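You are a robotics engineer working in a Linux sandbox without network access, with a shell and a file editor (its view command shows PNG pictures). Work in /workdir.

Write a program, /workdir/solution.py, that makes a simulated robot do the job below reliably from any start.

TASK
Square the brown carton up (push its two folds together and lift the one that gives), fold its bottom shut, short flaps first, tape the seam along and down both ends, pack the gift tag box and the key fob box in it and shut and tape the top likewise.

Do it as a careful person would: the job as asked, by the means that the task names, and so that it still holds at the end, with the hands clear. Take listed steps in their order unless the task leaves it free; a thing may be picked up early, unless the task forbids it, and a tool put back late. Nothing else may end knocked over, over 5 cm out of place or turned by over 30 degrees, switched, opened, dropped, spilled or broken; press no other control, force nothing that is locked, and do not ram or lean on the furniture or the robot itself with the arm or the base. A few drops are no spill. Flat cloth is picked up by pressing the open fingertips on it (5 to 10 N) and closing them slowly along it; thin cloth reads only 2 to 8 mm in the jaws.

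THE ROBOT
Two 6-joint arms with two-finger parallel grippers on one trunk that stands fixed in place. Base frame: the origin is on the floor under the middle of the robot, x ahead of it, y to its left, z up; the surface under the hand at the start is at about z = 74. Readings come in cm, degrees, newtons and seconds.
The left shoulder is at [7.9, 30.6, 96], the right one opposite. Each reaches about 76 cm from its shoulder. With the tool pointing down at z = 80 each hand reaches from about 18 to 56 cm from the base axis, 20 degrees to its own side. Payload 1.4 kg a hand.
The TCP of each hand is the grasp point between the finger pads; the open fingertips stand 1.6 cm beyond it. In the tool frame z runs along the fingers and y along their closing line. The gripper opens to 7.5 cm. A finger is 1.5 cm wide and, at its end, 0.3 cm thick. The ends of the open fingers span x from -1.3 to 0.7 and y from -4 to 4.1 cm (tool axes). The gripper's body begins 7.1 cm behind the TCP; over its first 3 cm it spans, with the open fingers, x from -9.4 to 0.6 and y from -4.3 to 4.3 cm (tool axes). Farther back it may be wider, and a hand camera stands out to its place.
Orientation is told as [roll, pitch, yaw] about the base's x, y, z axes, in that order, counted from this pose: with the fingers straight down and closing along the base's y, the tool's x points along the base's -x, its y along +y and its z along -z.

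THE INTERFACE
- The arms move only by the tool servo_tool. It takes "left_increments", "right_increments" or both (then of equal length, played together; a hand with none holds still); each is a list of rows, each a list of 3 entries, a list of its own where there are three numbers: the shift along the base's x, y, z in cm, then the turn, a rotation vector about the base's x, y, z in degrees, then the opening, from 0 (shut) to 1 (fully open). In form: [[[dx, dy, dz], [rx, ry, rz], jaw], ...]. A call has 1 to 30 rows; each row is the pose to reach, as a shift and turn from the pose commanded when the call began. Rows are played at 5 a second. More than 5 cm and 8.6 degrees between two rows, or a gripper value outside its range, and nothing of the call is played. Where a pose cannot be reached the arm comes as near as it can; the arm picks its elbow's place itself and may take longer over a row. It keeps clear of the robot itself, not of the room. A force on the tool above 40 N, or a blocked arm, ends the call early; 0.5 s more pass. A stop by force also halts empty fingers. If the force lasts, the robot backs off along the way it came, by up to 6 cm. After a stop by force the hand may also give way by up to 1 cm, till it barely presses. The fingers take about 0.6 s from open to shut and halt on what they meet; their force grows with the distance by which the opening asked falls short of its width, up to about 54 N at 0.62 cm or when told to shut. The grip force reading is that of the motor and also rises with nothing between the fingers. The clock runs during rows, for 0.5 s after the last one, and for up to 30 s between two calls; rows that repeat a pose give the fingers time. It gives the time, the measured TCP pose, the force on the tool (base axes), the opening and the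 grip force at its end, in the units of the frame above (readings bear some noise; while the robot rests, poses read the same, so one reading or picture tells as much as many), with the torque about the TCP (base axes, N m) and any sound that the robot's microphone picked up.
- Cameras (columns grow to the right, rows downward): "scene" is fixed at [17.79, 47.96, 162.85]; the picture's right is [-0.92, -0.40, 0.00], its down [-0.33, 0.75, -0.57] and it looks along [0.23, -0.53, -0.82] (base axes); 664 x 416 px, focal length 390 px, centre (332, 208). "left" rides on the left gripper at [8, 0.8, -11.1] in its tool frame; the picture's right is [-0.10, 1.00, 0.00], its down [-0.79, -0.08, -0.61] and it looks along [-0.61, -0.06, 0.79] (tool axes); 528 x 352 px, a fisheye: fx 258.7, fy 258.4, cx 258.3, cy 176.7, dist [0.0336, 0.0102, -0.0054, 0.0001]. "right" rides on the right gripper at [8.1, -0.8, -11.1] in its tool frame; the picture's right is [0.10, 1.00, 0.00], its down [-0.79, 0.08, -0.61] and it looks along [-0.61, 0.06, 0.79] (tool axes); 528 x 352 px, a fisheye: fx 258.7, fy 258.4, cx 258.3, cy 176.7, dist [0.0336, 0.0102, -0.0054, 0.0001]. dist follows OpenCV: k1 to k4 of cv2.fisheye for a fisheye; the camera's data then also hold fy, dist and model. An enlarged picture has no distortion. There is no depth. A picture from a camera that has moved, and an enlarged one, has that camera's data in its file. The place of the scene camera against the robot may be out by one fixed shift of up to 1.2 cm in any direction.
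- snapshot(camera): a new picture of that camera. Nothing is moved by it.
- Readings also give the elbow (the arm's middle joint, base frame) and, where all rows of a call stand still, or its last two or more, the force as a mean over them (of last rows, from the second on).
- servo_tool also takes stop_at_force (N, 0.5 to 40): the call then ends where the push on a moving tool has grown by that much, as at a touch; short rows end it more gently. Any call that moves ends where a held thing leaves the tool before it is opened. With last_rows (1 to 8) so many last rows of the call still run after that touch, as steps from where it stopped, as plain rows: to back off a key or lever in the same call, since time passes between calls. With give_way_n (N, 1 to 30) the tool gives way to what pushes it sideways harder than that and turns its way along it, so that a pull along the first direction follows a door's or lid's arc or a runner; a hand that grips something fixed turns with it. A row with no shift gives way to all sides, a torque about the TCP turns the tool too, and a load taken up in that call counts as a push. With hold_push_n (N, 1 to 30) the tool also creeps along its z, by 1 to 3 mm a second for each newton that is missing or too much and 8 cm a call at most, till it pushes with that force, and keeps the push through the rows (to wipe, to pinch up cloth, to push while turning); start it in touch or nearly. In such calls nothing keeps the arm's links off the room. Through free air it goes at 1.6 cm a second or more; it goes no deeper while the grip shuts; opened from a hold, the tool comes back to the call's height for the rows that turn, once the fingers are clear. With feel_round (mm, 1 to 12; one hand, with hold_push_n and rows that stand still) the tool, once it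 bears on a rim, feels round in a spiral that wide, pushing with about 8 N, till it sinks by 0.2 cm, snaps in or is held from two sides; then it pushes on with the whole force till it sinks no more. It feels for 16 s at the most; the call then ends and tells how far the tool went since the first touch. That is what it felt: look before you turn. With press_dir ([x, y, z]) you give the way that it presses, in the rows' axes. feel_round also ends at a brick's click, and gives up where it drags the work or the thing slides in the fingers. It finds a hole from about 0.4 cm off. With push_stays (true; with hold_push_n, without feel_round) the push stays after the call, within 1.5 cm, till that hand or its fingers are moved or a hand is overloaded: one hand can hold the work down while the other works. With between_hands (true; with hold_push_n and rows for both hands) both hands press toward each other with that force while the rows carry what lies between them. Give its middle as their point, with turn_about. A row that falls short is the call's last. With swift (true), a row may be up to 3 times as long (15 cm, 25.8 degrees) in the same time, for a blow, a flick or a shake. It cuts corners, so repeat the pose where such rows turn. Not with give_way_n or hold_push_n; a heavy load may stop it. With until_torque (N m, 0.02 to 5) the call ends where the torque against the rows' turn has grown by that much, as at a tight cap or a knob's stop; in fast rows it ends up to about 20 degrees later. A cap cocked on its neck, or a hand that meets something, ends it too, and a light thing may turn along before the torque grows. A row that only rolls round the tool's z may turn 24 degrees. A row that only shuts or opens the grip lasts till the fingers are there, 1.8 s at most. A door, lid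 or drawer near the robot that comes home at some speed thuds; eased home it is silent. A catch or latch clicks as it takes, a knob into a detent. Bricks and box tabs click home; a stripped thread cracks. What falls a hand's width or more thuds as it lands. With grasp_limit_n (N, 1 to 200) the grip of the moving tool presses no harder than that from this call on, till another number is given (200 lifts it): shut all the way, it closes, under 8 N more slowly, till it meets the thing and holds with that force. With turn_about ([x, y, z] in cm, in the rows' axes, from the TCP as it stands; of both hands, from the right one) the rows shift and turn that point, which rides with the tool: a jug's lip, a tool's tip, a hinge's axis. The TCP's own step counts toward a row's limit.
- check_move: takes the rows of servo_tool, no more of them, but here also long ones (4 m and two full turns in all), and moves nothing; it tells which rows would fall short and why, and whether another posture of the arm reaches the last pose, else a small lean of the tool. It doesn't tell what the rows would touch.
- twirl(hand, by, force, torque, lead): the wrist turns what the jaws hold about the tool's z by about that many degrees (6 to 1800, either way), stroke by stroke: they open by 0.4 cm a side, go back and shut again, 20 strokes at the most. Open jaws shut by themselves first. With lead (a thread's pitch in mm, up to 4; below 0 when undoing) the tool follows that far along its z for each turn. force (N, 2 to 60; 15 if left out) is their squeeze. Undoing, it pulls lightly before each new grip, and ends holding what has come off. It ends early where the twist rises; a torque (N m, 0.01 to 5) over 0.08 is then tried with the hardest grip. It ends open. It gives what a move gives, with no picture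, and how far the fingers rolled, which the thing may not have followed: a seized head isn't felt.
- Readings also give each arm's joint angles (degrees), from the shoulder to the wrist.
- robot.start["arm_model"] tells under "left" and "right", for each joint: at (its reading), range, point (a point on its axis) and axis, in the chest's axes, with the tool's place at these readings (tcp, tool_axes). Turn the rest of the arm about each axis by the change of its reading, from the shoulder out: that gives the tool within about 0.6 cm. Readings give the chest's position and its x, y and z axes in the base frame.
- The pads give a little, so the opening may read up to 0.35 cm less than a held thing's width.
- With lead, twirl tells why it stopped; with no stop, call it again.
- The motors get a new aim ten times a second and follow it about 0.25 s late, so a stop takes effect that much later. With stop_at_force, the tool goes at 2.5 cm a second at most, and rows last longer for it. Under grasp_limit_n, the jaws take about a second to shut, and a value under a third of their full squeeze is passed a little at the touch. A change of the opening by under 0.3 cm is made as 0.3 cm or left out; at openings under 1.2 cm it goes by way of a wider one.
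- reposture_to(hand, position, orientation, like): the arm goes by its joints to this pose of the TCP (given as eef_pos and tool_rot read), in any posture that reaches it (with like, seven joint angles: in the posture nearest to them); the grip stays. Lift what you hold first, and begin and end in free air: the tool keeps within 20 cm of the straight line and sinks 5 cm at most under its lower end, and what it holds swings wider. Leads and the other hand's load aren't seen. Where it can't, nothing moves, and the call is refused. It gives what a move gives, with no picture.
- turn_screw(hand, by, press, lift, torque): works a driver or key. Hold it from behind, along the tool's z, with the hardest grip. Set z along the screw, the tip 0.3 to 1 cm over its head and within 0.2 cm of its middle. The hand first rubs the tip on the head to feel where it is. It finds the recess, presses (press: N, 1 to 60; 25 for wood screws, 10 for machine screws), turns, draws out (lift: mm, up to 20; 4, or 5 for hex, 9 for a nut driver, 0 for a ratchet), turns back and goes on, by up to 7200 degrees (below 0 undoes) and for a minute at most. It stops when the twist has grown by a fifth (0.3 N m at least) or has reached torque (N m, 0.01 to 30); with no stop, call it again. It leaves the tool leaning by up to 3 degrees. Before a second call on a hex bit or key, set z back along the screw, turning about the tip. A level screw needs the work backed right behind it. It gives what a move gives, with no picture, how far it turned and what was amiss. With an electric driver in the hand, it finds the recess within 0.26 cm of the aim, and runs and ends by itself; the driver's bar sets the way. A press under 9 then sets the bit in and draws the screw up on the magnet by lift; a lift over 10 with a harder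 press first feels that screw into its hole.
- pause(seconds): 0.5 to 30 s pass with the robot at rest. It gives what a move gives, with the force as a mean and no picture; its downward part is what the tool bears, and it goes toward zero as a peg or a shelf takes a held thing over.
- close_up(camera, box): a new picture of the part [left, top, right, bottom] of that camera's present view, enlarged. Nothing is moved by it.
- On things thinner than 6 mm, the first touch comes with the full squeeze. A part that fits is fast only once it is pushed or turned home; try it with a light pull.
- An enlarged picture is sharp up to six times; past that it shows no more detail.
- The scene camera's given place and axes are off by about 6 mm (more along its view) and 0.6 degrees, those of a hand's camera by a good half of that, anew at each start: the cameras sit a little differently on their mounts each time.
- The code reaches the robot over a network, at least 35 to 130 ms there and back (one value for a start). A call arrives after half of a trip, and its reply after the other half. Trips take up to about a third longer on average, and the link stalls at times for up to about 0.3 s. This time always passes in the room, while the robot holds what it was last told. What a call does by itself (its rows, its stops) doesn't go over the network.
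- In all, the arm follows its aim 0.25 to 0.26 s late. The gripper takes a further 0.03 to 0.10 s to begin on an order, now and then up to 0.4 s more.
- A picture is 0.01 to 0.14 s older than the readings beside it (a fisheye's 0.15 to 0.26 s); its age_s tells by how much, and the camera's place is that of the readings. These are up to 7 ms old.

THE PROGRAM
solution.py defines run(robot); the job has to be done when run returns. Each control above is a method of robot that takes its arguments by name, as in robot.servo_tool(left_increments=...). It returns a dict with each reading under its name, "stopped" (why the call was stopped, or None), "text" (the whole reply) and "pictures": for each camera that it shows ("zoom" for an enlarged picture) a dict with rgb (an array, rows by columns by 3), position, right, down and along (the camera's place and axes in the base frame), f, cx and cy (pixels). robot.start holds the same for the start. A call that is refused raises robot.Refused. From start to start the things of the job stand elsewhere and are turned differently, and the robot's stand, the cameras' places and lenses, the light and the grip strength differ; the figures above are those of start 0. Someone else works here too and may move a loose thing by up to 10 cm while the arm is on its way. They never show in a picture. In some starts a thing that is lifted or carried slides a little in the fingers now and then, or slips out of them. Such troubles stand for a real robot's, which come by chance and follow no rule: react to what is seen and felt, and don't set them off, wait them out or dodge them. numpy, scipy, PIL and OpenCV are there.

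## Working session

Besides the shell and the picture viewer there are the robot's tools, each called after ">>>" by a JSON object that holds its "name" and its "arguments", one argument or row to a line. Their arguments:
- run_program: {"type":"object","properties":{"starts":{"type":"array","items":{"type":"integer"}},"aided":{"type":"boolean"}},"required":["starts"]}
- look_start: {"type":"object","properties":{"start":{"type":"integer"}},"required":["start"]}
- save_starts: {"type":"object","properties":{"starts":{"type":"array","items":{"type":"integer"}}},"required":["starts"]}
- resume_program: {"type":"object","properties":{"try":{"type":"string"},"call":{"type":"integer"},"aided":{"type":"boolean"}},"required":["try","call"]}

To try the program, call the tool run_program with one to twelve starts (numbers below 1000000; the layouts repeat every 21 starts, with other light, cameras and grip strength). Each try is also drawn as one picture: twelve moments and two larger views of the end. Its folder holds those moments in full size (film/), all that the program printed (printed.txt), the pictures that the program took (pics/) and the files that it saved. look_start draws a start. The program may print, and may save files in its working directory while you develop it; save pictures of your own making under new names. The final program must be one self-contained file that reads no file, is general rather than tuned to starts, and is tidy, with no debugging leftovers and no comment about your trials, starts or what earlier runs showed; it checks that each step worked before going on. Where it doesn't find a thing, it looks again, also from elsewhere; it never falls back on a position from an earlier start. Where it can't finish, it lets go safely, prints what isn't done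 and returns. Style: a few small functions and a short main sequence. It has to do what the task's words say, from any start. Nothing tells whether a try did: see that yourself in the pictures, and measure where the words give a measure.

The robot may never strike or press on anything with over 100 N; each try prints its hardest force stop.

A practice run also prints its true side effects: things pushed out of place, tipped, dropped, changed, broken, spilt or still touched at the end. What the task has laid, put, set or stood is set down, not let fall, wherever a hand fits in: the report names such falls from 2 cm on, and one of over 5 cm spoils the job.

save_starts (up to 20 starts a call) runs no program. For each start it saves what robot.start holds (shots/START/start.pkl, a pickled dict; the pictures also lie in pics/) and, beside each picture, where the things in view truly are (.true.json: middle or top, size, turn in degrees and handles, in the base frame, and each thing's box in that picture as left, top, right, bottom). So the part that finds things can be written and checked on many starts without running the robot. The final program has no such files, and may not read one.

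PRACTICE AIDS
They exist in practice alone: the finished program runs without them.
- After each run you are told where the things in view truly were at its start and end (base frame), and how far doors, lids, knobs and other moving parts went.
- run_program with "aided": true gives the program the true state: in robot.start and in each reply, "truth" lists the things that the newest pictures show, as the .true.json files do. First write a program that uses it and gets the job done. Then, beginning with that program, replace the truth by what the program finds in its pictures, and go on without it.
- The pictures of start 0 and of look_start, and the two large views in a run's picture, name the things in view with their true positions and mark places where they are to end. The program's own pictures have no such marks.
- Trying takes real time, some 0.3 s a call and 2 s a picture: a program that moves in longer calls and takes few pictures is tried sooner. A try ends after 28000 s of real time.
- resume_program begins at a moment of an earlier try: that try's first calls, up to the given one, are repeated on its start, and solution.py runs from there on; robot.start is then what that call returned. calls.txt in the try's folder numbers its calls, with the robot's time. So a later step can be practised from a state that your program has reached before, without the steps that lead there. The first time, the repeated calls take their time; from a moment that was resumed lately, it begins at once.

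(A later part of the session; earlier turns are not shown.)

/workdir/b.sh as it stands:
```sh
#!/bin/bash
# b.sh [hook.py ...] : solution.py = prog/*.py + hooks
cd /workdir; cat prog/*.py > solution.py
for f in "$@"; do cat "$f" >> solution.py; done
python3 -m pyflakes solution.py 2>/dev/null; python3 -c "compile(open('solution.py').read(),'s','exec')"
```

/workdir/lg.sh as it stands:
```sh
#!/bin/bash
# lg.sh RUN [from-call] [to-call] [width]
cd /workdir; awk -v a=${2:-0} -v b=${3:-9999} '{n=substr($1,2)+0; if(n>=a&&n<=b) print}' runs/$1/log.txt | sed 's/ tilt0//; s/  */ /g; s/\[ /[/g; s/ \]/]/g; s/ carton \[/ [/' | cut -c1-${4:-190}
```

View /workdir/tmp/m.png

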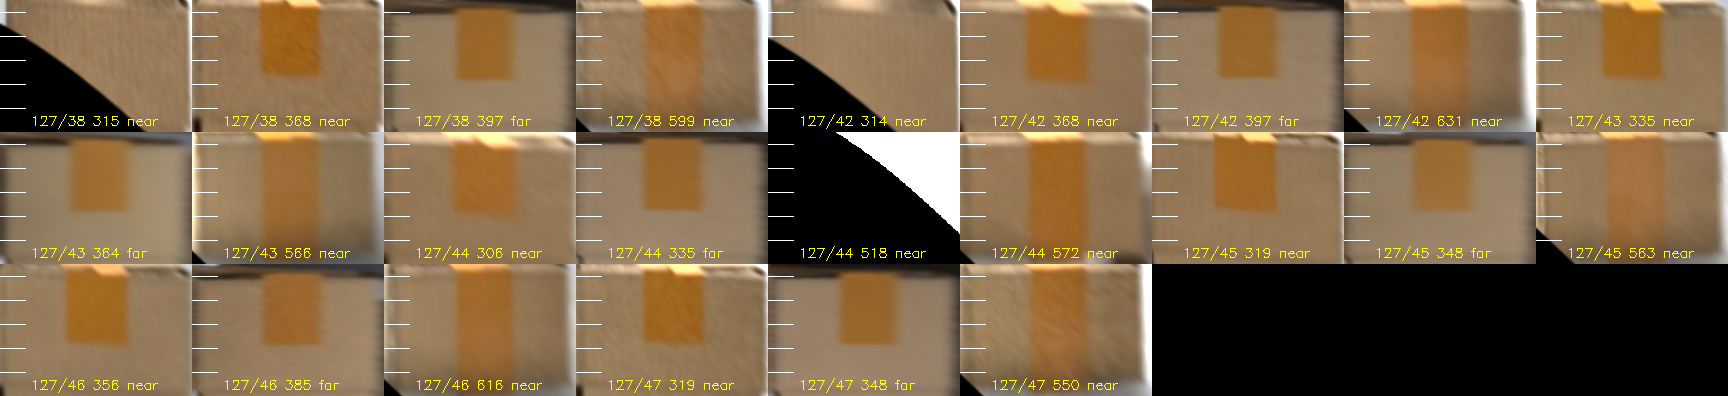

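```bash
cd /workdir; ./b.sh dev/hook.py; cat dev/hook.py; cat sm.sh; cat rs.sh
```

```text
# ================= dev hook
import sys, pickle, zlib
np.set_printoptions(precision=1, suppress=True, linewidth=200)
D = dict(n=0, seen={}, shots=[], states={}, last={}, theta=2, recs=[], rig=None, t=0, fit=None)
NAMES = {"F": "brown carton", "R": "brown carton right wall", "B": "brown carton back wall", "L": "brown carton left wall"}
for _s, _n in (("F", "front"), ("R", "right"), ("B", "back"), ("L", "left")):
    NAMES[_s + "BF"], NAMES[_s + "TF"] = f"brown carton {_n} bottom flap", f"brown carton {_n} top flap"
def panels(theta, flaps):
    u, w, n = np.eye(3); s = u * cos(theta) + n * sin(theta); L = -11 * u + n * CARD / 2; out = []
    for name, a, e, ln, hh, inward in (("F", L, u, 22, 5.05, n), ("R", L + 22 * u, s, 15, 4.7, np.cross(s, w)), ("B", L + 15 * s, u, 22, 5.05, -n), ("L", L, s, 15, 4.7, -np.cross(s, w))):
        mid = a + e * ln / 2 - inward * CARD / 2; out.append((name, mid))
        for end, sg in (("B", -1), ("T", 1)):
            f = flaps.get(name + end + "F", 0); out.append((name + end + "F", mid + sg * w * hh + (sg * w * cos(f) + inward * sin(f)) * 3.8))
    return out
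def true_carton(S=None):
    S = S or D["seen"]; now = lambda k: S[NAMES[k]]["now"]
    th = [now(k) if k != "B" else 180 - now(k) for k in "LRB" if NAMES[k] in S]
    theta = D["theta"] = th[0] if th else D["theta"]
    flaps = {k: now(k) for k in NAMES if len(k) == 3 and NAMES[k] in S}
    B = panels(theta, flaps); mid = np.mean([b[1] for b in B if len(b[0]) == 1], 0)
    M = np.array([b[1] - mid for b in B if NAMES[b[0]] in S]); P = np.array([S[NAMES[b[0]]]["centre"] for b in B if NAMES[b[0]] in S])
    if len(P) < 3: return None
    A = Rotation.align_vectors(P - P.mean(0), M - M.mean(0))[0].as_matrix()
    return P.mean(0) - A @ M.mean(0), A, theta, flaps
def true_pose(thing):
    S = D["seen"]
    if thing.colour == "brown":
        t = true_carton()
        if t is None: return None, ""
        c, A, th, fl = t; up = np.abs(A[2]).argmax()
        return vec(*c[:2], bearing(A[:, 1 if up == 0 else 0])), f"z{c[2]:.1f} tilt{np.degrees(np.arccos(min(1,abs(A[2, up])))):.0f} th{th:.0f} " + " ".join(f"{k[:2]}{v:.0f}" for k, v in fl.items() if abs(v) > 3)
    t = S.get({"tape gun": "blue tape gun"}.get(thing.name, thing.name))
    if t is None: return None, ""
    return (vec(*t["handles"][0][:2], t["yaw"]), "") if thing.colour == "blue" else (vec(*t["centre"][:2], t["yaw"] + 90), f"z{t['centre'][2]:.1f}")
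def where(k=2):
    f, N = sys._getframe(1), []
    while f:
        if f.f_code.co_name[0] not in "<_" and f.f_code.co_name != "print" and f.f_code.co_name not in ("call", "play", "move", "both", "roll", "run", "go", "where", "log", "recognise", "tell", "seat"): N.append(f.f_code.co_name)
        if f.f_code.co_name == "run": break
        f = f.f_back
    return "<".join(N[:k])
LOG, _print, MAX_TROUBLE = open("log.txt", "w"), print, 9
def log(*a): _print(f"[{D['n']} {D['t']:.0f}s]", *a, file=LOG, flush=True)
def print(*a):
    log(*a); _print(f"[{D['n']}]", *a); D["troubles"] = D.get("troubles", 0) + (a[0] == "Trouble:")
    if D["troubles"] > MAX_TROUBLE: raise Abort
class Abort(BaseException): pass
def tell(thing, tag=""):
    p, info = true_pose(thing)
    if p is None: return log(tag, thing.name, thing.pose, "no truth")
    e = thing.pose - p; e[2] = wrap(e[2], period=180)
    log(tag, thing.name.split()[1], thing.pose, "err", e, info)
def state(rig):
    return dict(arms=[(a.errors, a.order, a.give, a.jaw, a.mount, a.held and a.held.name, a.grasp) for a in rig.arms], casts=[list(a.casts) for a in rig.arms], n=D["n"], extra={k: v for k, v in vars(rig).items() if isinstance(v, (int, float, np.ndarray, bool))},
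                things={t.name: (t.pose.copy(), tuple(t.form) if isinstance(t.form, Form) else None, t in rig.things, getattr(t, "home", None)) for t in (rig.carton, rig.tags, rig.fobs, rig.gun)})
def restore(rig, S):
    T = {t.name: t for t in rig.things}; D["n"] = S["n"]; vars(rig).update(S.get("extra", {}))
    for a, s in zip(rig.arms, S["arms"]): a.errors, a.order, a.give, a.jaw, a.mount, held, a.grasp = s; a.held = T.get(held)
    for a, c in zip(rig.arms, S.get("casts", ())): a.casts = c
    for name, (pose, form, there, home) in S["things"].items():
        t = T[name]; t.pose = pose; t.home = home
        if form: t.form = Form(*form)
        if not there: rig.things.remove(t)
class _Robot:
    def __init__(s, r): s.r, s.start, s.Refused = r, r.start, r.Refused
    def __getattr__(s, name):
        def _f(**k):
            rig = D["rig"]
            if rig: D["states"][D["n"]] = pickle.dumps(state(rig))
            D["n"] += 1
            try: r = getattr(s.r, name)(**k)
            except s.Refused as e: log("REFUSED", where(), e); raise
            D["t"] = r.get("t", D["t"])
            if r.get("truth"): D["seen"] = {t["name"]: t for t in r["truth"]}
            if r.get("stopped"): log("STOP", where(), r["stopped"])
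            for l in r["text"].splitlines():
                if l.startswith("heard:") or "out of reach" in l: log(where(), l[:150])
            if rig:
                for t in (rig.tags, rig.fobs, rig.gun):
                    p = true_pose(t)[0]
                    if p is not None:
                        if t.name in D["last"] and length(p[:2] - D["last"][t.name][:2]) > 1.5 and t not in (rig.left.held, rig.right.held): log("MOVED", t.name, D["last"][t.name], p, where())
                        D["last"][t.name] = p
            if name == "snapshot" and k["camera"] != "scene":
                D["shots"].append((k["camera"], r["pictures"][k["camera"]], {**{a: b for a, b in rig.reading.items() if a not in ("pictures", "truth")}, "errors": (rig.left.errors.copy(), rig.right.errors.copy()), "seen": D["seen"], "n": D["n"]}))
            return r
        return _f
_look, _recognise, _best_fit, _calibrate, _run, _move = Arm.look, recognise, best_fit, calibrate, run, Rig.move
def look(arm):
    v = _look(arm); v.index = len(D["shots"]) - 1; return v
Arm.look = look
def best_fit(*a):
    f = _best_fit(*a); D["fit"].append(f); return f
def recognise(thing, views, forms=(), *a, **k):
    D["fit"] = []; before = thing.pose.copy(); D["recs"].append((D["n"], thing.name, before, [tuple(f) for f in forms or [thing.form] if isinstance(f, Form)], [v.index for v in views], a, k, where()))
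    ok = _recognise(thing, views, forms, *a, **k); f = max(D["fit"], key=worth)
    tell(thing, f"{'' if ok else 'NOT FOUND '}{where()} #{len(D['recs']) - 1} {f.count}/{f.share:.2f} d{length((thing.pose - before)[:2]):.1f} " + (f.form[0][:2] + ",".join(f"{x:.0f}" for x in f.form[1:5]) if isinstance(f.form, Form) and f.form != FLAT else ""))
    return ok
_fetch_gun, _lay_back = fetch_gun, lay_back
def _inhand(arm):
    t = D["seen"].get("blue tape gun"); F = held_frame(arm); return t and (F.of(vec(*t["centre"])), F.of(vec(*t["handles"][0])))
def fetch_gun(rig):
    s = _fetch_gun(rig); log("  seat %.2f" % s, _inhand(rig.right)); return s
def calibrate(rig, count):
    s = _calibrate(rig, count); tell(rig.carton, f"calib {s:.2f} L{rig.left.errors[:9]} R{rig.right.errors[:9]}"); return s
def move(rig, ways, *a, **k):
    _move(rig, ways, *a, **k); w = where(1)
    if w == "run_tape" and rig.right in ways:
        C, a = seam(rig.carton), rig.right; p, R = a.pose(); G = R @ a.grasp[1].T; r = held_frame(a)(*ROLLER)
        log("  roller", C.of(r), "push", a.push(r, [(p + G @ (rig.gun.balance - a.grasp[0]), -Z * rig.gun.weight)]) @ C.axes, "axis", np.degrees(G[:, 2] @ C.axes)[::2], "slope %.0f" % np.degrees(np.arctan2(-G[2, 0], -G[:, 0] @ C.U)), "slack %.0f" % a.slack(ways[a]), true_pose(rig.carton)[0], true_pose(rig.carton)[1][:14])
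    elif any(x in w for x in VERBOSE):
        t = true_pose(rig.carton)
        log(" ", w, *[f"{arm.name[0]} miss{arm.pose()[0] - g[-1].p}" for arm, g in ways.items()], t[0], t[1])
Rig.move = move
VERBOSE = ("slide", "push_folds", "tumble", "centre", "short", "crease", "drag", "shut_flaps", "run_tape", "lower_in")
RESUME, ONLY = None, None
class _Rig(Rig):
    def __init__(s, robot):
        if RESUME and not robot.start.get("pictures", {}).keys() >= {"left", "right"}:
            robot.start = {**robot.start, "pictures": {h: dict(position=NONE, right=X, down=Y, along=Z) for h in ("left", "right")}}
        super().__init__(robot); D["rig"] = s
        if RESUME: restore(s, pickle.loads(RESUME))
Rig = _Rig
def run(robot):
    r = _Robot(robot); D["seen"] = {t["name"]: t for t in robot.start.get("truth", [])}
    if ONLY: STEPS[:] = ONLY
    STEPS[:] = [(n, (lambda rig, n=n, f=f: (log("=====", n), f(rig)))) for n, f in STEPS]
    try: _run(r)
    except Abort: pass
    finally:
        pickle.dump((robot.start, D["shots"], D["seen"], D["recs"]), open("data.pkl", "wb")); pickle.dump(D["states"], open("states.pkl", "wb"))
#!/bin/bash
# sm.sh RUN : the notable lines of a log
cd /workdir; ./lg.sh $1 0 9999 ${2:-170} | grep -E "=====|Trouble|NOT FOUND|STOP|REFUSED|MOVED|calib|find<(square|turn_to|fold_near|fold_far|tape_shut|place|lay_out)|seat|heard: [^r]|heard: .*[^p]$|Done|Not done|out of reach" | grep -v "find<tape_shut.* gun"
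#!/bin/bash
# rs.sh RUN CALL 'python: ONLY = ...' : build for resume_program
cd /workdir; python3 - "$@" > tmp/_resume.py <<'P'
import sys,pickle
S=pickle.load(open(f'runs/{sys.argv[1]}/states.pkl','rb')); n=int(sys.argv[2])
a,b=pickle.loads(S[n-1]),pickle.loads(S.get(n,S[n-1])); b['n']=n
b['arms']=[(y[0],x[1],x[2],x[3],*y[4:]) for x,y in zip(a['arms'],b['arms'])]
print('RESUME =',repr(pickle.dumps(b))); print(sys.argv[3])
P
./b.sh dev/hook.py tmp/_resume.py
```

>>> {"name": "run_program", "arguments": {
  "starts": [48,49,50,51,52,53,54,56,57,58,59,60],
  "aided": true
}}

```text
start 48: the program did not end by itself; ended at 506 s after 296 calls; force stops 0; side effects: carton back bottom is still touched; carton front bottom is still touched; tape gun is still touched; picture: runs/128_start48/film.png
truly, at the start (base frame, cm): brown carton middle [51.2, -11.2, 74.2], turned -90.0 degrees; gift tag box middle [60.7, 9.0, 77.7], turned -160.0 degrees; brown carton inside top [46.7, -11.2, 81.8], turned -90.0 degrees; key fob box middle [51.6, 20.3, 77.0], turned -180.0 degrees; brown carton back bottom flap middle [42.3, -26.2, 75.1], turned to 0.0 degrees (shut 90.0, open 0.0); blue tape gun middle [52.2, -50.2, 76.9], turned 0.0 degrees; brown carton right wall middle [51.2, -29.7, 74.4], turned to 2.0 degrees (shut 90.0, open 0.0); brown carton back wall middle [51.2, -26.2, 75.1], turned to 178.0 degrees (shut 90.0, open 0.0)
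truly, at the end (base frame, cm): brown carton middle [41.9, -9.0, 86.6], turned -18.0 degrees; gift tag box middle [60.5, 12.8, 77.7], turned -101.0 degrees; brown carton inside top [44.3, -1.7, 91.1], turned -18.0 degrees; key fob box middle [60.1, 21.6, 77.0], turned -100.0 degrees; brown carton left bottom flap middle [37.6, 0.4, 91.0], turned to 95.3 degrees (shut 90.0, open 0.0); brown carton front bottom flap middle [43.1, -5.3, 91.7], turned to 90.4 degrees (shut 90.0, open 0.0); brown carton back bottom flap middle [46.1, 1.8, 91.7], turned to 90.5 degrees (shut 90.0, open 0.0); blue tape gun middle [46.9, -55.5, 81.4], turned -101.0 degrees; brown carton left wall middle [34.0, 1.8, 86.6], turned to 87.4 degrees (shut 90.0, open 0.0); brown carton back wall middle [47.4, 5.4, 86.6], turned to 92.6 degrees (shut 90.0, open 0.0); brown carton right bottom flap middle [51.7, -4.0, 91.0], turned to 95.1 degrees (shut 90.0, open 0.0); brown carton right wall middle [55.2, -5.3, 86.6], turned to 87.4 degrees (shut 90.0, open 0.0); brown carton left top flap middle [34.1, 1.7, 78.1], turned to 1.2 degrees (shut 90.0, open 0.0); brown carton front top flap middle [41.9, -8.9, 77.8], turned to 0.6 degrees (shut 90.0, open 0.0); brown carton right top flap middle [55.2, -5.4, 78.1], turned to -0.0 degrees (shut 90.0, open 0.0)
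truly, parts that move: brown carton back bottom flap turns from 90 (shut) to 0 (open) degrees: 0 at the start, -3.2 to 90.5 on the way, 90.5 at the end; brown carton right wall turns from 90 (shut) to 0 (open) degrees: 2 at the start, 2 to 135 on the way, 87.4 at the end; brown carton back wall turns from 90 (shut) to 0 (open) degrees: 178 at the start, 45 to 178 on the way, 92.6 at the end; brown carton front bottom flap turns from 90 (shut) to 0 (open) degrees: 0 at the start, -0.4 to 90.4 on the way, 90.4 at the end; brown carton left bottom flap turns from 90 (shut) to 0 (open) degrees: 0 at the start, 0 to 167 on the way, 95.3 at the end; brown carton right bottom flap turns from 90 (shut) to 0 (open) degrees: -0 at the start, -0 to 167 on the way, 95.1 at the end; brown carton left wall turns from 90 (shut) to 0 (open) degrees: 2 at the start, 2 to 135 on the way, 87.4 at the end; brown carton left top flap turns from 90 (shut) to 0 (open) degrees: 0 at the start, 0 to 2.5 on the way, 1.2 at the end
[53] Trouble: the key fob box may have been moved

start 49: the program ran to its end; ended at 1071 s after 563 calls; force stops 0; side effects: none; picture: runs/128_start49/film.png
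truly, at the start (base frame, cm): gift tag box middle [53.3, 11.4, 77.7], turned -111.0 degrees; brown carton inside top [49.1, -8.8, 81.8], turned -95.0 degrees; key fob box middle [44.0, 24.4, 77.0], turned 152.0 degrees; blue tape gun middle [49.0, -44.9, 76.9], turned -18.0 degrees; brown carton right bottom flap middle [43.6, -26.9, 74.4], turned to -0.0 degrees (shut 90.0, open 0.0); brown carton back bottom flap middle [43.5, -23.4, 75.1], turned to 0.0 degrees (shut 90.0, open 0.0); brown carton left bottom flap middle [45.4, -5.0, 74.8], turned to 0.0 degrees (shut 90.0, open 0.0); brown carton front bottom flap middle [44.7, -8.5, 74.2], turned to 0.0 degrees (shut 90.0, open 0.0); brown carton back wall middle [52.4, -24.1, 75.1], turned to 178.0 degrees (shut 90.0, open 0.0); brown carton left wall middle [53.8, -5.7, 74.8], turned to 2.0 degrees (shut 90.0, open 0.0)
truly, at the end (base frame, cm): brown carton middle [42.0, -9.6, 79.2], turned 160.0 degrees; brown carton front top flap middle [43.3, -6.0, 84.3], turned to 90.1 degrees (shut 90.0, open 0.0); brown carton right top flap middle [37.7, 0.2, 83.5], turned to 95.5 degrees (shut 90.0, open 0.0); brown carton right wall middle [34.1, 1.5, 79.2], turned to 89.2 degrees (shut 90.0, open 0.0); brown carton back top flap middle [45.8, 1.3, 84.3], turned to 90.3 degrees (shut 90.0, open 0.0); brown carton left top flap middle [51.5, -5.0, 83.9], turned to 90.0 degrees (shut 90.0, open 0.0); brown carton back wall middle [47.1, 4.9, 79.2], turned to 90.8 degrees (shut 90.0, open 0.0)
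truly, parts that move: brown carton right bottom flap turns from 90 (shut) to 0 (open) degrees: -0 at the start, -0 to 168 on the way, 92 at the end; brown carton back bottom flap turns from 90 (shut) to 0 (open) degrees: 0 at the start, -3 to 90.5 on the way, 90 at the end; brown carton left bottom flap turns from 90 (shut) to 0 (open) degrees: 0 at the start, 0 to 167.7 on the way, 89.7 at the end; brown carton front bottom flap turns from 90 (shut) to 0 (open) degrees: 0 at the start, -0.5 to 90.4 on the way, 90 at the end; brown carton back wall turns from 90 (shut) to 0 (open) degrees: 178 at the start, 45 to 178 on the way, 90.8 at the end; brown carton left wall turns from 90 (shut) to 0 (open) degrees: 2 at the start, 2 to 135 on the way, 89.2 at the end; brown carton left top flap turns from 90 (shut) to 0 (open) degrees: 0 at the start, 0 to 95.7 on the way, 90 at the end; brown carton front top flap turns from 90 (shut) to 0 (open) degrees: 0 at the start, -1.4 to 90.3 on the way, 90.1 at the end
[563] Done.

start 50: the program ran to its end; ended at 1147 s after 594 calls; force stops 0; side effects: none; picture: runs/128_start50/film.png
truly, at the start (base frame, cm): brown carton middle [55.9, -33.8, 74.2], turned -107.0 degrees; gift tag box middle [62.0, -7.2, 77.7], turned -52.0 degrees; brown carton inside top [51.6, -32.5, 81.8], turned -107.0 degrees; key fob box middle [50.9, 6.1, 77.0], turned 172.0 degrees; brown carton left bottom flap middle [48.8, -27.9, 74.8], turned to 0.0 degrees (shut 90.0, open 0.0); brown carton front bottom flap middle [47.4, -31.2, 74.2], turned to 0.0 degrees (shut 90.0, open 0.0); brown carton back bottom flap middle [43.0, -45.5, 75.1], turned to 0.0 degrees (shut 90.0, open 0.0); brown carton right bottom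 flap middle [42.3, -49.0, 74.4], turned to -0.0 degrees (shut 90.0, open 0.0); brown carton left wall middle [56.9, -30.5, 74.8], turned to 2.0 degrees (shut 90.0, open 0.0); brown carton back wall middle [51.4, -48.1, 75.1], turned to 178.0 degrees (shut 90.0, open 0.0); brown carton right wall middle [50.4, -51.5, 74.4], turned to 2.0 degrees (shut 90.0, open 0.0)
truly, at the end (base frame, cm): brown carton middle [42.3, -10.1, 79.2], turned 159.0 degrees; brown carton front top flap middle [43.7, -6.5, 84.3], turned to 90.1 degrees (shut 90.0, open 0.0); brown carton right top flap middle [38.1, -0.2, 83.6], turned to 94.9 degrees (shut 90.0, open 0.0); brown carton right wall middle [34.6, 1.2, 79.2], turned to 89.2 degrees (shut 90.0, open 0.0); brown carton back top flap middle [46.3, 0.7, 84.3], turned to 90.3 degrees (shut 90.0, open 0.0); brown carton back wall middle [47.7, 4.3, 79.2], turned to 90.8 degrees (shut 90.0, open 0.0)
truly, parts that move: brown carton left bottom flap turns from 90 (shut) to 0 (open) degrees: 0 at the start, 0 to 167.2 on the way, 89.7 at the end; brown carton front bottom flap turns from 90 (shut) to 0 (open) degrees: 0 at the start, -0.1 to 90.4 on the way, 90 at the end; brown carton back bottom flap turns from 90 (shut) to 0 (open) degrees: 0 at the start, -1.4 to 90.5 on the way, 90 at the end; brown carton right bottom flap turns from 90 (shut) to 0 (open) degrees: -0 at the start, -0 to 167.5 on the way, 92 at the end; brown carton left wall turns from 90 (shut) to 0 (open) degrees: 2 at the start, 2 to 135 on the way, 89.2 at the end; brown carton back wall turns from 90 (shut) to 0 (open) degrees: 178 at the start, 45 to 178 on the way, 90.8 at the end; brown carton right wall turns from 90 (shut) to 0 (open) degrees: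 2 at the start, 2 to 135 on the way, 89.2 at the end; brown carton back top flap turns from 90 (shut) to 0 (open) degrees: 0 at the start, -1.2 to 90.4 on the way, 90.3 at the end
[72] Trouble: the gift tag box may have been moved
[84] Trouble: the gift tag box isn't in the fingers
[594] Done.

start 51: the program ran to its end; ended at 1106 s after 592 calls; force stops 0; side effects: none; picture: runs/128_start51/film.png
truly, at the start (base frame, cm): brown carton middle [49.3, -11.2, 74.2], turned -78.0 degrees; gift tag box middle [54.9, 7.3, 77.7], turned 107.0 degrees; brown carton inside top [45.0, -12.1, 81.8], turned -78.0 degrees; key fob box middle [53.9, 21.0, 77.0], turned 62.0 degrees; brown carton left bottom flap middle [40.3, -9.5, 74.8], turned to 0.0 degrees (shut 90.0, open 0.0); brown carton front bottom flap middle [40.6, -13.0, 74.2], turned to 0.0 degrees (shut 90.0, open 0.0); brown carton back bottom flap middle [43.7, -27.7, 75.1], turned to 0.0 degrees (shut 90.0, open 0.0); brown carton left wall middle [48.6, -7.7, 74.8], turned to 2.0 degrees (shut 90.0, open 0.0); brown carton right bottom flap middle [44.8, -31.0, 74.4], turned to -0.0 degrees (shut 90.0, open 0.0); brown carton back wall middle [52.4, -25.8, 75.1], turned to 178.0 degrees (shut 90.0, open 0.0); brown carton left top flap middle [56.9, -6.0, 74.8], turned to 0.0 degrees (shut 90.0, open 0.0); brown carton front top flap middle [58.0, -9.4, 74.2], turned to 0.0 degrees (shut 90.0, open 0.0); brown carton back top flap middle [61.1, -24.0, 75.1], turned to 0.0 degrees (shut 90.0, open 0.0)
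truly, at the end (base frame, cm): brown carton middle [42.4, -9.8, 79.2], turned 160.0 degrees; brown carton front top flap middle [43.8, -6.2, 84.3], turned to 90.2 degrees (shut 90.0, open 0.0); brown carton right top flap middle [38.1, 0.1, 83.6], turned to 95.0 degrees (shut 90.0, open 0.0); brown carton right wall middle [34.6, 1.4, 79.2], turned to 89.2 degrees (shut 90.0, open 0.0); brown carton back top flap middle [46.3, 1.1, 84.3], turned to 90.3 degrees (shut 90.0, open 0.0); brown carton left top flap middle [51.9, -5.2, 83.9], turned to 90.0 degrees (shut 90.0, open 0.0); brown carton back wall middle [47.6, 4.7, 79.2], turned to 90.8 degrees (shut 90.0, open 0.0)
truly, parts that move: brown carton left bottom flap turns from 90 (shut) to 0 (open) degrees: 0 at the start, 0 to 167 on the way, 89.7 at the end; brown carton front bottom flap turns from 90 (shut) to 0 (open) degrees: 0 at the start, -0.3 to 90.4 on the way, 90 at the end; brown carton back bottom flap turns from 90 (shut) to 0 (open) degrees: 0 at the start, -3.1 to 90.5 on the way, 90 at the end; brown carton left wall turns from 90 (shut) to 0 (open) degrees: 2 at the start, 2 to 135 on the way, 89.2 at the end; brown carton right bottom flap turns from 90 (shut) to 0 (open) degrees: -0 at the start, -0 to 166.7 on the way, 91.3 at the end; brown carton back wall turns from 90 (shut) to 0 (open) degrees: 178 at the start, 45 to 178 on the way, 90.8 at the end; brown carton left top flap turns from 90 (shut) to 0 (open) degrees: 0 at the start, 0 to 99.6 on the way, 90 at the end; brown carton front top flap turns from 90 (shut) to 0 (open) degrees: 0 at the start, -1.1 to 90.3 on the way, 90.2 at the end
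[397] Trouble: the gift tag box isn't in the fingers
[592] Done.

start 52: the program ran to its end; ended at 1227 s after 633 calls; force stops 0; side effects: none; picture: runs/128_start52/film.png
truly, at the start (base frame, cm): brown carton middle [45.4, -6.0, 74.2], turned -45.0 degrees; gift tag box middle [55.5, 14.9, 77.7], turned -72.0 degrees; brown carton inside top [42.3, -9.1, 81.8], turned -45.0 degrees; key fob box middle [39.4, 26.7, 77.0], turned 91.0 degrees; brown carton left bottom flap middle [36.9, -9.5, 74.8], turned to 0.0 degrees (shut 90.0, open 0.0); brown carton front bottom flap middle [39.1, -12.2, 74.2], turned to 0.0 degrees (shut 90.0, open 0.0); brown carton left wall middle [43.0, -3.5, 74.8], turned to 2.0 degrees (shut 90.0, open 0.0); brown carton back bottom flap middle [49.7, -22.9, 75.1], turned to 0.0 degrees (shut 90.0, open 0.0); brown carton left top flap middle [49.0, 2.5, 74.8], turned to 0.0 degrees (shut 90.0, open 0.0); brown carton front top flap middle [51.8, 0.3, 74.2], turned to 0.0 degrees (shut 90.0, open 0.0); brown carton back wall middle [56.0, -16.6, 75.1], turned to 178.0 degrees (shut 90.0, open 0.0); brown carton back top flap middle [62.3, -10.4, 75.1], turned to 0.0 degrees (shut 90.0, open 0.0)
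truly, at the end (base frame, cm): brown carton middle [42.0, -9.2, 79.2], turned 161.0 degrees; brown carton front top flap middle [43.2, -5.6, 84.3], turned to 90.1 degrees (shut 90.0, open 0.0); brown carton right top flap middle [37.4, 0.5, 83.5], turned to 96.3 degrees (shut 90.0, open 0.0); brown carton right wall middle [33.8, 1.7, 79.2], turned to 89.4 degrees (shut 90.0, open 0.0); brown carton back top flap middle [45.6, 1.7, 84.3], turned to 90.3 degrees (shut 90.0, open 0.0); brown carton back wall middle [46.8, 5.4, 79.2], turned to 90.6 degrees (shut 90.0, open 0.0)
truly, parts that move: brown carton left bottom flap turns from 90 (shut) to 0 (open) degrees: 0 at the start, 0 to 169.5 on the way, 89.7 at the end; brown carton front bottom flap turns from 90 (shut) to 0 (open) degrees: 0 at the start, 0 to 90.5 on the way, 90 at the end; brown carton left wall turns from 90 (shut) to 0 (open) degrees: 2 at the start, 2 to 135 on the way, 89.4 at the end; brown carton back bottom flap turns from 90 (shut) to 0 (open) degrees: 0 at the start, -1.4 to 90.5 on the way, 90 at the end; brown carton left top flap turns from 90 (shut) to 0 (open) degrees: 0 at the start, 0 to 90 on the way, 90 at the end; brown carton front top flap turns from 90 (shut) to 0 (open) degrees: 0 at the start, -1.8 to 90.3 on the way, 90.1 at the end; brown carton back wall turns from 90 (shut) to 0 (open) degrees: 178 at the start, 45 to 178 on the way, 90.6 at the end; brown carton back top flap turns from 90 (shut) to 0 (open) degrees: 0 at the start, -1 to 90.3 on the way, 90.3 at the end
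[210] Trouble: the left arm can't reach [ 49.   1. 103.]
[376] Trouble: the brown carton may have been moved
[438] Trouble: the gift tag box isn't in the fingers
[633] Done.

start 53: the program ran to its end; ended at 1092 s after 577 calls; force stops 0; side effects: none; picture: runs/128_start53/film.png
truly, at the start (base frame, cm): brown carton middle [45.8, -21.6, 74.2], turned -86.0 degrees; gift tag box middle [51.4, -4.2, 77.7], turned -108.0 degrees; brown carton inside top [41.4, -21.9, 81.8], turned -86.0 degrees; key fob box middle [52.7, 10.5, 77.0], turned 145.0 degrees; brown carton back bottom flap middle [38.0, -37.2, 75.1], turned to 0.0 degrees (shut 90.0, open 0.0); brown carton front bottom flap middle [37.0, -22.2, 74.2], turned to 0.0 degrees (shut 90.0, open 0.0); brown carton left bottom flap middle [37.1, -18.7, 74.8], turned to 0.0 degrees (shut 90.0, open 0.0); brown carton back wall middle [46.9, -36.5, 75.1], turned to 178.0 degrees (shut 90.0, open 0.0); brown carton left wall middle [45.6, -18.1, 74.8], turned to 2.0 degrees (shut 90.0, open 0.0); brown carton back top flap middle [55.7, -35.9, 75.1], turned to 0.0 degrees (shut 90.0, open 0.0); brown carton front top flap middle [54.7, -21.0, 74.2], turned to 0.0 degrees (shut 90.0, open 0.0); brown carton left top flap middle [54.0, -17.5, 74.8], turned to 0.0 degrees (shut 90.0, open 0.0); blue tape gun middle [52.2, -58.5, 76.9], turned 13.0 degrees
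truly, at the end (base frame, cm): brown carton middle [42.0, -10.0, 79.2], turned 158.0 degrees; brown carton front top flap middle [43.4, -6.5, 84.3], turned to 90.2 degrees (shut 90.0, open 0.0); brown carton right top flap middle [37.9, -0.1, 83.5], turned to 95.5 degrees (shut 90.0, open 0.0); brown carton right wall middle [34.4, 1.3, 79.2], turned to 89.2 degrees (shut 90.0, open 0.0); brown carton back top flap middle [46.1, 0.8, 84.3], turned to 90.3 degrees (shut 90.0, open 0.0); brown carton back wall middle [47.5, 4.3, 79.2], turned to 90.8 degrees (shut 90.0, open 0.0)
truly, parts that move: brown carton back bottom flap turns from 90 (shut) to 0 (open) degrees: 0 at the start, -1.9 to 90.5 on the way, 90 at the end; brown carton front bottom flap turns from 90 (shut) to 0 (open) degrees: 0 at the start, -0.2 to 90.4 on the way, 90 at the end; brown carton left bottom flap turns from 90 (shut) to 0 (open) degrees: 0 at the start, 0 to 167.6 on the way, 89.7 at the end; brown carton back wall turns from 90 (shut) to 0 (open) degrees: 178 at the start, 45 to 178 on the way, 90.8 at the end; brown carton left wall turns from 90 (shut) to 0 (open) degrees: 2 at the start, 2 to 135 on the way, 89.2 at the end; brown carton back top flap turns from 90 (shut) to 0 (open) degrees: 0 at the start, -0.9 to 90.3 on the way, 90.3 at the end; brown carton front top flap turns from 90 (shut) to 0 (open) degrees: 0 at the start, -1.1 to 90.3 on the way, 90.2 at the end; brown carton left top flap turns from 90 (shut) to 0 (open) degrees: 0 at the start, 0 to 94.7 on the way, 90 at the end
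[421] Trouble: the key fob box may have been moved
[577] Done.

start 54: the program ran to its end; ended at 1435 s after 756 calls; force stops 0; side effects: none; picture: runs/128_start54/film.png
truly, at the start (base frame, cm): brown carton middle [47.9, -15.3, 74.2], turned -79.0 degrees; gift tag box middle [63.3, -0.5, 77.7], turned 82.0 degrees; brown carton inside top [43.6, -16.1, 81.8], turned -79.0 degrees; key fob box middle [51.3, 10.9, 77.0], turned -20.0 degrees; brown carton front bottom flap middle [39.2, -17.0, 74.2], turned to 0.0 degrees (shut 90.0, open 0.0); brown carton left bottom flap middle [38.9, -13.4, 74.8], turned to 0.0 degrees (shut 90.0, open 0.0); brown carton back bottom flap middle [42.0, -31.7, 75.1], turned to 0.0 degrees (shut 90.0, open 0.0); brown carton left wall middle [47.3, -11.8, 74.8], turned to 2.0 degrees (shut 90.0, open 0.0); brown carton back wall middle [50.7, -30.0, 75.1], turned to 178.0 degrees (shut 90.0, open 0.0); brown carton left top flap middle [55.6, -10.3, 74.8], turned to 0.0 degrees (shut 90.0, open 0.0); brown carton front top flap middle [56.7, -13.6, 74.2], turned to 0.0 degrees (shut 90.0, open 0.0); brown carton back top flap middle [59.5, -28.4, 75.1], turned to 0.0 degrees (shut 90.0, open 0.0)
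truly, at the end (base frame, cm): brown carton middle [42.6, -9.3, 79.2], turned 159.0 degrees; brown carton front top flap middle [44.0, -5.7, 84.3], turned to 90.2 degrees (shut 90.0, open 0.0); brown carton right top flap middle [38.4, 0.6, 83.6], turned to 94.8 degrees (shut 90.0, open 0.0); brown carton right wall middle [34.8, 1.9, 79.2], turned to 89.3 degrees (shut 90.0, open 0.0); brown carton back top flap middle [46.6, 1.6, 84.3], turned to 90.3 degrees (shut 90.0, open 0.0); brown carton left top flap middle [52.1, -4.8, 83.9], turned to 90.0 degrees (shut 90.0, open 0.0); brown carton back wall middle [48.0, 5.1, 79.2], turned to 90.8 degrees (shut 90.0, open 0.0)
truly, parts that move: brown carton front bottom flap turns from 90 (shut) to 0 (open) degrees: 0 at the start, -0.9 to 90.4 on the way, 90 at the end; brown carton left bottom flap turns from 90 (shut) to 0 (open) degrees: 0 at the start, 0 to 166.6 on the way, 89.7 at the end; brown carton back bottom flap turns from 90 (shut) to 0 (open) degrees: 0 at the start, -1.3 to 90.5 on the way, 90 at the end; brown carton left wall turns from 90 (shut) to 0 (open) degrees: 2 at the start, 2 to 135 on the way, 89.2 at the end; brown carton back wall turns from 90 (shut) to 0 (open) degrees: 178 at the start, 45 to 178 on the way, 90.8 at the end; brown carton left top flap turns from 90 (shut) to 0 (open) degrees: 0 at the start, 0 to 94.3 on the way, 90 at the end; brown carton front top flap turns from 90 (shut) to 0 (open) degrees: 0 at the start, -0.6 to 90.3 on the way, 90.2 at the end; brown carton back top flap turns from 90 (shut) to 0 (open) degrees: 0 at the start, -2.1 to 90.3 on the way, 90.3 at the end
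[287] Trouble: the tape gun has slid in the fingers
[556] Trouble: the roller hasn't come over the far edge
[595] Trouble: the roller hasn't come over the far edge
[634] Trouble: the roller hasn't come over the far edge
[673] Trouble: the roller hasn't come over the far edge
[756] Done.

start 56: the program ran to its end; ended at 1072 s after 571 calls; force stops 0; side effects: none; picture: runs/128_start56/film.png
truly, at the start (base frame, cm): brown carton middle [53.4, -17.6, 74.2], turned -114.0 degrees; gift tag box middle [58.2, 3.5, 77.7], turned -94.0 degrees; brown carton inside top [49.4, -15.8, 81.8], turned -114.0 degrees; key fob box middle [60.5, 15.1, 77.0], turned 65.0 degrees; brown carton right bottom flap middle [38.1, -31.0, 74.4], turned to -0.0 degrees (shut 90.0, open 0.0); brown carton back bottom flap middle [39.2, -27.6, 75.1], turned to 0.0 degrees (shut 90.0, open 0.0); brown carton back wall middle [47.3, -31.3, 75.1], turned to 178.0 degrees (shut 90.0, open 0.0); blue tape gun middle [56.0, -55.1, 76.9], turned 25.0 degrees; brown carton back top flap middle [55.4, -34.9, 75.1], turned to 0.0 degrees (shut 90.0, open 0.0)
truly, at the end (base frame, cm): brown carton middle [42.8, -9.8, 79.2], turned 160.0 degrees; brown carton front top flap middle [44.1, -6.2, 84.3], turned to 90.1 degrees (shut 90.0, open 0.0); brown carton right top flap middle [38.3, 0.0, 83.6], turned to 94.8 degrees (shut 90.0, open 0.0); brown carton right wall middle [34.7, 1.3, 79.2], turned to 89.2 degrees (shut 90.0, open 0.0); brown carton back top flap middle [46.5, 1.2, 84.3], turned to 90.3 degrees (shut 90.0, open 0.0); brown carton left top flap middle [52.2, -5.0, 83.9], turned to 90.0 degrees (shut 90.0, open 0.0); brown carton back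 wall middle [47.8, 4.8, 79.2], turned to 90.8 degrees (shut 90.0, open 0.0)
truly, parts that move: brown carton right bottom flap turns from 90 (shut) to 0 (open) degrees: -0 at the start, -0 to 167 on the way, 91.4 at the end; brown carton back bottom flap turns from 90 (shut) to 0 (open) degrees: 0 at the start, -0.1 to 90.5 on the way, 90 at the end; brown carton back wall turns from 90 (shut) to 0 (open) degrees: 178 at the start, 45 to 178 on the way, 90.8 at the end; brown carton back top flap turns from 90 (shut) to 0 (open) degrees: 0 at the start, -0.7 to 90.4 on the way, 90.3 at the end; brown carton front bottom flap turns from 90 (shut) to 0 (open) degrees: 0 at the start, -1.1 to 90.4 on the way, 90 at the end; brown carton left bottom flap turns from 90 (shut) to 0 (open) degrees: 0 at the start, 0 to 166.9 on the way, 89.7 at the end; brown carton left wall turns from 90 (shut) to 0 (open) degrees: 2 at the start, 2 to 135 on the way, 89.2 at the end; brown carton left top flap turns from 90 (shut) to 0 (open) degrees: 0 at the start, 0 to 93.2 on the way, 90 at the end
[571] Done.

start 57: the program did not end by itself; ended at 556 s after 316 calls; force stops 1, the hardest at 40 N; side effects: none; picture: runs/128_start57/film.png
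truly, at the start (base frame, cm): brown carton middle [46.3, -16.1, 74.2], turned -107.0 degrees; gift tag box middle [55.7, 4.8, 77.7], turned -92.0 degrees; brown carton inside top [42.1, -14.8, 81.8], turned -107.0 degrees; key fob box middle [57.9, 16.3, 77.0], turned -48.0 degrees; brown carton back bottom flap middle [33.4, -27.8, 75.1], turned to 0.0 degrees (shut 90.0, open 0.0); brown carton right bottom flap middle [32.7, -31.2, 74.4], turned to -0.0 degrees (shut 90.0, open 0.0); brown carton back wall middle [41.9, -30.4, 75.1], turned to 178.0 degrees (shut 90.0, open 0.0); brown carton front bottom flap middle [37.8, -13.5, 74.2], turned to 0.0 degrees (shut 90.0, open 0.0); brown carton left bottom flap middle [39.2, -10.2, 74.8], turned to 0.0 degrees (shut 90.0, open 0.0); brown carton right wall middle [40.8, -33.8, 74.4], turned to 2.0 degrees (shut 90.0, open 0.0); brown carton left wall middle [47.4, -12.7, 74.8], turned to 2.0 degrees (shut 90.0, open 0.0); brown carton back top flap middle [50.3, -33.0, 75.1], turned to 0.0 degrees (shut 90.0, open 0.0); brown carton right top flap middle [48.9, -36.3, 74.4], turned to -0.0 degrees (shut 90.0, open 0.0); brown carton front top flap middle [54.8, -18.7, 74.2], turned to 0.0 degrees (shut 90.0, open 0.0); brown carton left top flap middle [55.5, -15.3, 74.8], turned to 0.0 degrees (shut 90.0, open 0.0)
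truly, at the end (base frame, cm): brown carton middle [41.6, -9.2, 86.6], turned -18.0 degrees; gift tag box middle [61.4, 12.5, 77.7], turned -101.0 degrees; brown carton inside top [44.0, -1.9, 91.1], turned -18.0 degrees; key fob box middle [61.0, 21.3, 77.0], turned -101.0 degrees; brown carton front bottom flap middle [42.6, -6.3, 94.0], turned to 53.3 degrees (shut 90.0, open 0.0); brown carton right bottom flap middle [51.4, -4.1, 91.0], turned to 95.3 degrees (shut 90.0, open 0.0); brown carton front top flap middle [41.7, -9.2, 77.8], turned to 0.8 degrees (shut 90.0, open 0.0); brown carton left bottom flap middle [37.2, 0.1, 91.0], turned to 95.5 degrees (shut 90.0, open 0.0); brown carton right wall middle [54.9, -5.4, 86.6], turned to 87.4 degrees (shut 90.0, open 0.0); brown carton back bottom flap middle [46.0, 2.3, 94.0], turned to 53.3 degrees (shut 90.0, open 0.0); brown carton left wall middle [33.6, 1.4, 86.6], turned to 87.4 degrees (shut 90.0, open 0.0); brown carton right top flap middle [54.9, -5.4, 78.2], turned to 0.9 degrees (shut 90.0, open 0.0); brown carton left top flap middle [33.7, 1.4, 78.2], turned to 1.2 degrees (shut 90.0, open 0.0); brown carton back wall middle [46.9, 5.2, 86.6], turned to 92.6 degrees (shut 90.0, open 0.0); blue tape gun middle [70.2, -19.4, 76.7], turned 110.0 degrees
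truly, parts that move: brown carton back bottom flap turns from 90 (shut) to 0 (open) degrees: 0 at the start, -1.1 to 90.5 on the way, 53.3 at the end; brown carton right bottom flap turns from 90 (shut) to 0 (open) degrees: -0 at the start, -0 to 167.7 on the way, 95.3 at the end; brown carton back wall turns from 90 (shut) to 0 (open) degrees: 178 at the start, 45 to 178 on the way, 92.6 at the end; brown carton front bottom flap turns from 90 (shut) to 0 (open) degrees: 0 at the start, -0.9 to 90.4 on the way, 53.3 at the end; brown carton left bottom flap turns from 90 (shut) to 0 (open) degrees: 0 at the start, 0 to 167.5 on the way, 95.5 at the end; brown carton right wall turns from 90 (shut) to 0 (open) degrees: 2 at the start, 2 to 135 on the way, 87.4 at the end; brown carton left wall turns from 90 (shut) to 0 (open) degrees: 2 at the start, 2 to 135 on the way, 87.4 at the end; brown carton back top flap turns from 90 (shut) to 0 (open) degrees: 0 at the start, -0.9 to 2.4 on the way, 1.4 at the end
[284] Trouble: stopped in row 27 (left hand): the force on the tool passed its limit at 40 N (the readings are from after the stop); the commanded pose is now the measured one
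[305] Trouble: the tape gun may have been moved

start 58: the program ran to its end; ended at 1084 s after 553 calls; force stops 0; side effects: none; picture: runs/128_start58/film.png
truly, at the start (base frame, cm): brown carton middle [39.5, -4.8, 74.2], turned -89.0 degrees; gift tag box middle [51.8, 11.9, 77.7], turned -81.0 degrees; brown carton inside top [35.0, -4.8, 81.8], turned -89.0 degrees; key fob box middle [34.3, 26.5, 77.0], turned -155.0 degrees; blue tape gun middle [43.1, -43.8, 76.9], turned 17.0 degrees; brown carton right bottom flap middle [31.2, -23.4, 74.4], turned to -0.0 degrees (shut 90.0, open 0.0); brown carton back bottom flap middle [30.7, -19.9, 75.1], turned to 0.0 degrees (shut 90.0, open 0.0); brown carton left bottom flap middle [31.0, -1.4, 74.8], turned to 0.0 degrees (shut 90.0, open 0.0); brown carton left wall middle [39.4, -1.3, 74.8], turned to 2.0 degrees (shut 90.0, open 0.0); brown carton back wall middle [39.6, -19.8, 75.1], turned to 178.0 degrees (shut 90.0, open 0.0); brown carton front bottom flap middle [30.6, -4.9, 74.2], turned to 0.0 degrees (shut 90.0, open 0.0); brown carton left top flap middle [47.9, -1.2, 74.8], turned to 0.0 degrees (shut 90.0, open 0.0); brown carton back top flap middle [48.5, -19.7, 75.1], turned to 0.0 degrees (shut 90.0, open 0.0); brown carton front top flap middle [48.4, -4.7, 74.2], turned to 0.0 degrees (shut 90.0, open 0.0)
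truly, at the end (base frame, cm): brown carton middle [43.2, -9.9, 79.2], turned 161.0 degrees; brown carton front top flap middle [44.4, -6.3, 84.3], turned to 90.2 degrees (shut 90.0, open 0.0); brown carton right top flap middle [38.7, -0.2, 83.6], turned to 95.3 degrees (shut 90.0, open 0.0); brown carton right wall middle [35.1, 1.1, 79.2], turned to 89.2 degrees (shut 90.0, open 0.0); brown carton back top flap middle [46.8, 1.0, 84.3], turned to 90.3 degrees (shut 90.0, open 0.0); brown carton left top flap middle [52.6, -5.1, 83.9], turned to 90.0 degrees (shut 90.0, open 0.0); brown carton back wall middle [48.1, 4.6, 79.2], turned to 90.8 degrees (shut 90.0, open 0.0)
truly, parts that move: brown carton right bottom flap turns from 90 (shut) to 0 (open) degrees: -0 at the start, -0 to 167.5 on the way, 91.9 at the end; brown carton back bottom flap turns from 90 (shut) to 0 (open) degrees: 0 at the start, -2.4 to 90.5 on the way, 90 at the end; brown carton left bottom flap turns from 90 (shut) to 0 (open) degrees: 0 at the start, 0 to 166.7 on the way, 89.7 at the end; brown carton left wall turns from 90 (shut) to 0 (open) degrees: 2 at the start, 2 to 135 on the way, 89.2 at the end; brown carton back wall turns from 90 (shut) to 0 (open) degrees: 178 at the start, 45 to 178 on the way, 90.8 at the end; brown carton front bottom flap turns from 90 (shut) to 0 (open) degrees: 0 at the start, 0 to 90.4 on the way, 90 at the end; brown carton left top flap turns from 90 (shut) to 0 (open) degrees: 0 at the start, 0 to 94.1 on the way, 90 at the end; brown carton back top flap turns from 90 (shut) to 0 (open) degrees: 0 at the start, -3.3 to 90.4 on the way, 90.3 at the end
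[553] Done.

start 59: the program ran to its end; ended at 1089 s after 583 calls; force stops 0; side effects: none; picture: runs/128_start59/film.png
truly, at the start (base frame, cm): brown carton middle [47.9, -5.7, 74.2], turned -85.0 degrees; gift tag box middle [53.7, 12.8, 77.7], turned -113.0 degrees; brown carton inside top [43.4, -6.2, 81.8], turned -85.0 degrees; key fob box middle [55.2, 25.8, 77.0], turned -150.0 degrees; brown carton front bottom flap middle [39.0, -6.6, 74.2], turned to 0.0 degrees (shut 90.0, open 0.0); brown carton left bottom flap middle [39.1, -3.0, 74.8], turned to 0.0 degrees (shut 90.0, open 0.0); brown carton back bottom flap middle [40.5, -21.5, 75.1], turned to 0.0 degrees (shut 90.0, open 0.0); brown carton right bottom flap middle [41.2, -25.0, 74.4], turned to -0.0 degrees (shut 90.0, open 0.0); brown carton left wall middle [47.6, -2.2, 74.8], turned to 2.0 degrees (shut 90.0, open 0.0); brown carton back wall middle [49.3, -20.7, 75.1], turned to 178.0 degrees (shut 90.0, open 0.0); brown carton right wall middle [49.6, -24.2, 74.4], turned to 2.0 degrees (shut 90.0, open 0.0); brown carton left top flap middle [56.0, -1.4, 74.8], turned to 0.0 degrees (shut 90.0, open 0.0); brown carton front top flap middle [56.7, -4.9, 74.2], turned to 0.0 degrees (shut 90.0, open 0.0); brown carton back top flap middle [58.1, -19.8, 75.1], turned to 0.0 degrees (shut 90.0, open 0.0)
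truly, at the end (base frame, cm): brown carton middle [42.8, -9.4, 79.2], turned 161.0 degrees; brown carton front top flap middle [44.1, -5.8, 84.3], turned to 90.2 degrees (shut 90.0, open 0.0); brown carton right top flap middle [38.3, 0.4, 83.6], turned to 95.3 degrees (shut 90.0, open 0.0); brown carton right wall middle [34.7, 1.6, 79.2], turned to 89.2 degrees (shut 90.0, open 0.0); brown carton back top flap middle [46.5, 1.6, 84.3], turned to 90.3 degrees (shut 90.0, open 0.0); brown carton left top flap middle [52.2, -4.6, 83.9], turned to 90.0 degrees (shut 90.0, open 0.0); brown carton back wall middle [47.7, 5.2, 79.2], turned to 90.8 degrees (shut 90.0, open 0.0)
truly, parts that move: brown carton front bottom flap turns from 90 (shut) to 0 (open) degrees: 0 at the start, -1 to 90.4 on the way, 90 at the end; brown carton left bottom flap turns from 90 (shut) to 0 (open) degrees: 0 at the start, 0 to 168.4 on the way, 89.7 at the end; brown carton back bottom flap turns from 90 (shut) to 0 (open) degrees: 0 at the start, -2.2 to 90.5 on the way, 90 at the end; brown carton right bottom flap turns from 90 (shut) to 0 (open) degrees: -0 at the start, -0 to 167.1 on the way, 91.3 at the end; brown carton left wall turns from 90 (shut) to 0 (open) degrees: 2 at the start, 2 to 135 on the way, 89.2 at the end; brown carton back wall turns from 90 (shut) to 0 (open) degrees: 178 at the start, 45 to 178 on the way, 90.8 at the end; brown carton right wall turns from 90 (shut) to 0 (open) degrees: 2 at the start, 2 to 135 on the way, 89.2 at the end; brown carton left top flap turns from 90 (shut) to 0 (open) degrees: 0 at the start, 0 to 96.9 on the way, 90 at the end
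[58] Trouble: the key fob box isn't in the fingers
[583] Done.

start 60: the program ran to its end; ended at 1073 s after 562 calls; force stops 0; side effects: none; picture: runs/128_start60/film.png
truly, at the start (base frame, cm): gift tag box middle [58.6, 9.8, 77.7], turned 88.0 degrees; brown carton inside top [43.2, -9.1, 81.8], turned -93.0 degrees; key fob box middle [41.9, 20.6, 77.0], turned -88.0 degrees; brown carton front bottom flap middle [38.8, -8.9, 74.2], turned to 0.0 degrees (shut 90.0, open 0.0); brown carton back bottom flap middle [38.0, -23.8, 75.1], turned to 0.0 degrees (shut 90.0, open 0.0); brown carton left bottom flap middle [39.4, -5.4, 74.8], turned to 0.0 degrees (shut 90.0, open 0.0); brown carton right bottom flap middle [38.1, -27.4, 74.4], turned to -0.0 degrees (shut 90.0, open 0.0); brown carton back wall middle [46.8, -24.3, 75.1], turned to 178.0 degrees (shut 90.0, open 0.0); brown carton left wall middle [47.9, -5.9, 74.8], turned to 2.0 degrees (shut 90.0, open 0.0); brown carton right wall middle [46.6, -27.9, 74.4], turned to 2.0 degrees (shut 90.0, open 0.0); brown carton left top flap middle [56.3, -6.3, 74.8], turned to 0.0 degrees (shut 90.0, open 0.0); brown carton front top flap middle [56.5, -9.9, 74.2], turned to 0.0 degrees (shut 90.0, open 0.0); brown carton back top flap middle [55.7, -24.8, 75.1], turned to 0.0 degrees (shut 90.0, open 0.0); brown carton right top flap middle [55.1, -28.3, 74.4], turned to -0.0 degrees (shut 90.0, open 0.0)
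truly, at the end (base frame, cm): brown carton middle [42.1, -9.3, 79.2], turned 160.0 degrees; brown carton front top flap middle [43.4, -5.7, 84.3], turned to 90.2 degrees (shut 90.0, open 0.0); brown carton right top flap middle [37.8, 0.5, 83.6], turned to 95.5 degrees (shut 90.0, open 0.0); brown carton right wall middle [34.2, 1.8, 79.2], turned to 89.2 degrees (shut 90.0, open 0.0); brown carton back top flap middle [45.9, 1.6, 84.3], turned to 90.3 degrees (shut 90.0, open 0.0); brown carton left top flap middle [51.6, -4.6, 83.9], turned to 90.0 degrees (shut 90.0, open 0.0); brown carton back wall middle [47.2, 5.2, 79.2], turned to 90.8 degrees (shut 90.0, open 0.0)
truly, parts that move: brown carton front bottom flap turns from 90 (shut) to 0 (open) degrees: 0 at the start, -0.7 to 90.4 on the way, 90 at the end; brown carton back bottom flap turns from 90 (shut) to 0 (open) degrees: 0 at the start, -3.6 to 90.5 on the way, 90 at the end; brown carton left bottom flap turns from 90 (shut) to 0 (open) degrees: 0 at the start, 0 to 167.6 on the way, 89.7 at the end; brown carton right bottom flap turns from 90 (shut) to 0 (open) degrees: -0 at the start, -0 to 167.7 on the way, 92 at the end; brown carton back wall turns from 90 (shut) to 0 (open) degrees: 178 at the start, 45 to 178 on the way, 90.8 at the end; brown carton left wall turns from 90 (shut) to 0 (open) degrees: 2 at the start, 2 to 135 on the way, 89.2 at the end; brown carton right wall turns from 90 (shut) to 0 (open) degrees: 2 at the start, 2 to 135 on the way, 89.2 at the end; brown carton left top flap turns from 90 (shut) to 0 (open) degrees: 0 at the start, 0 to 95.4 on the way, 90 at the end
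[562] Done.
```

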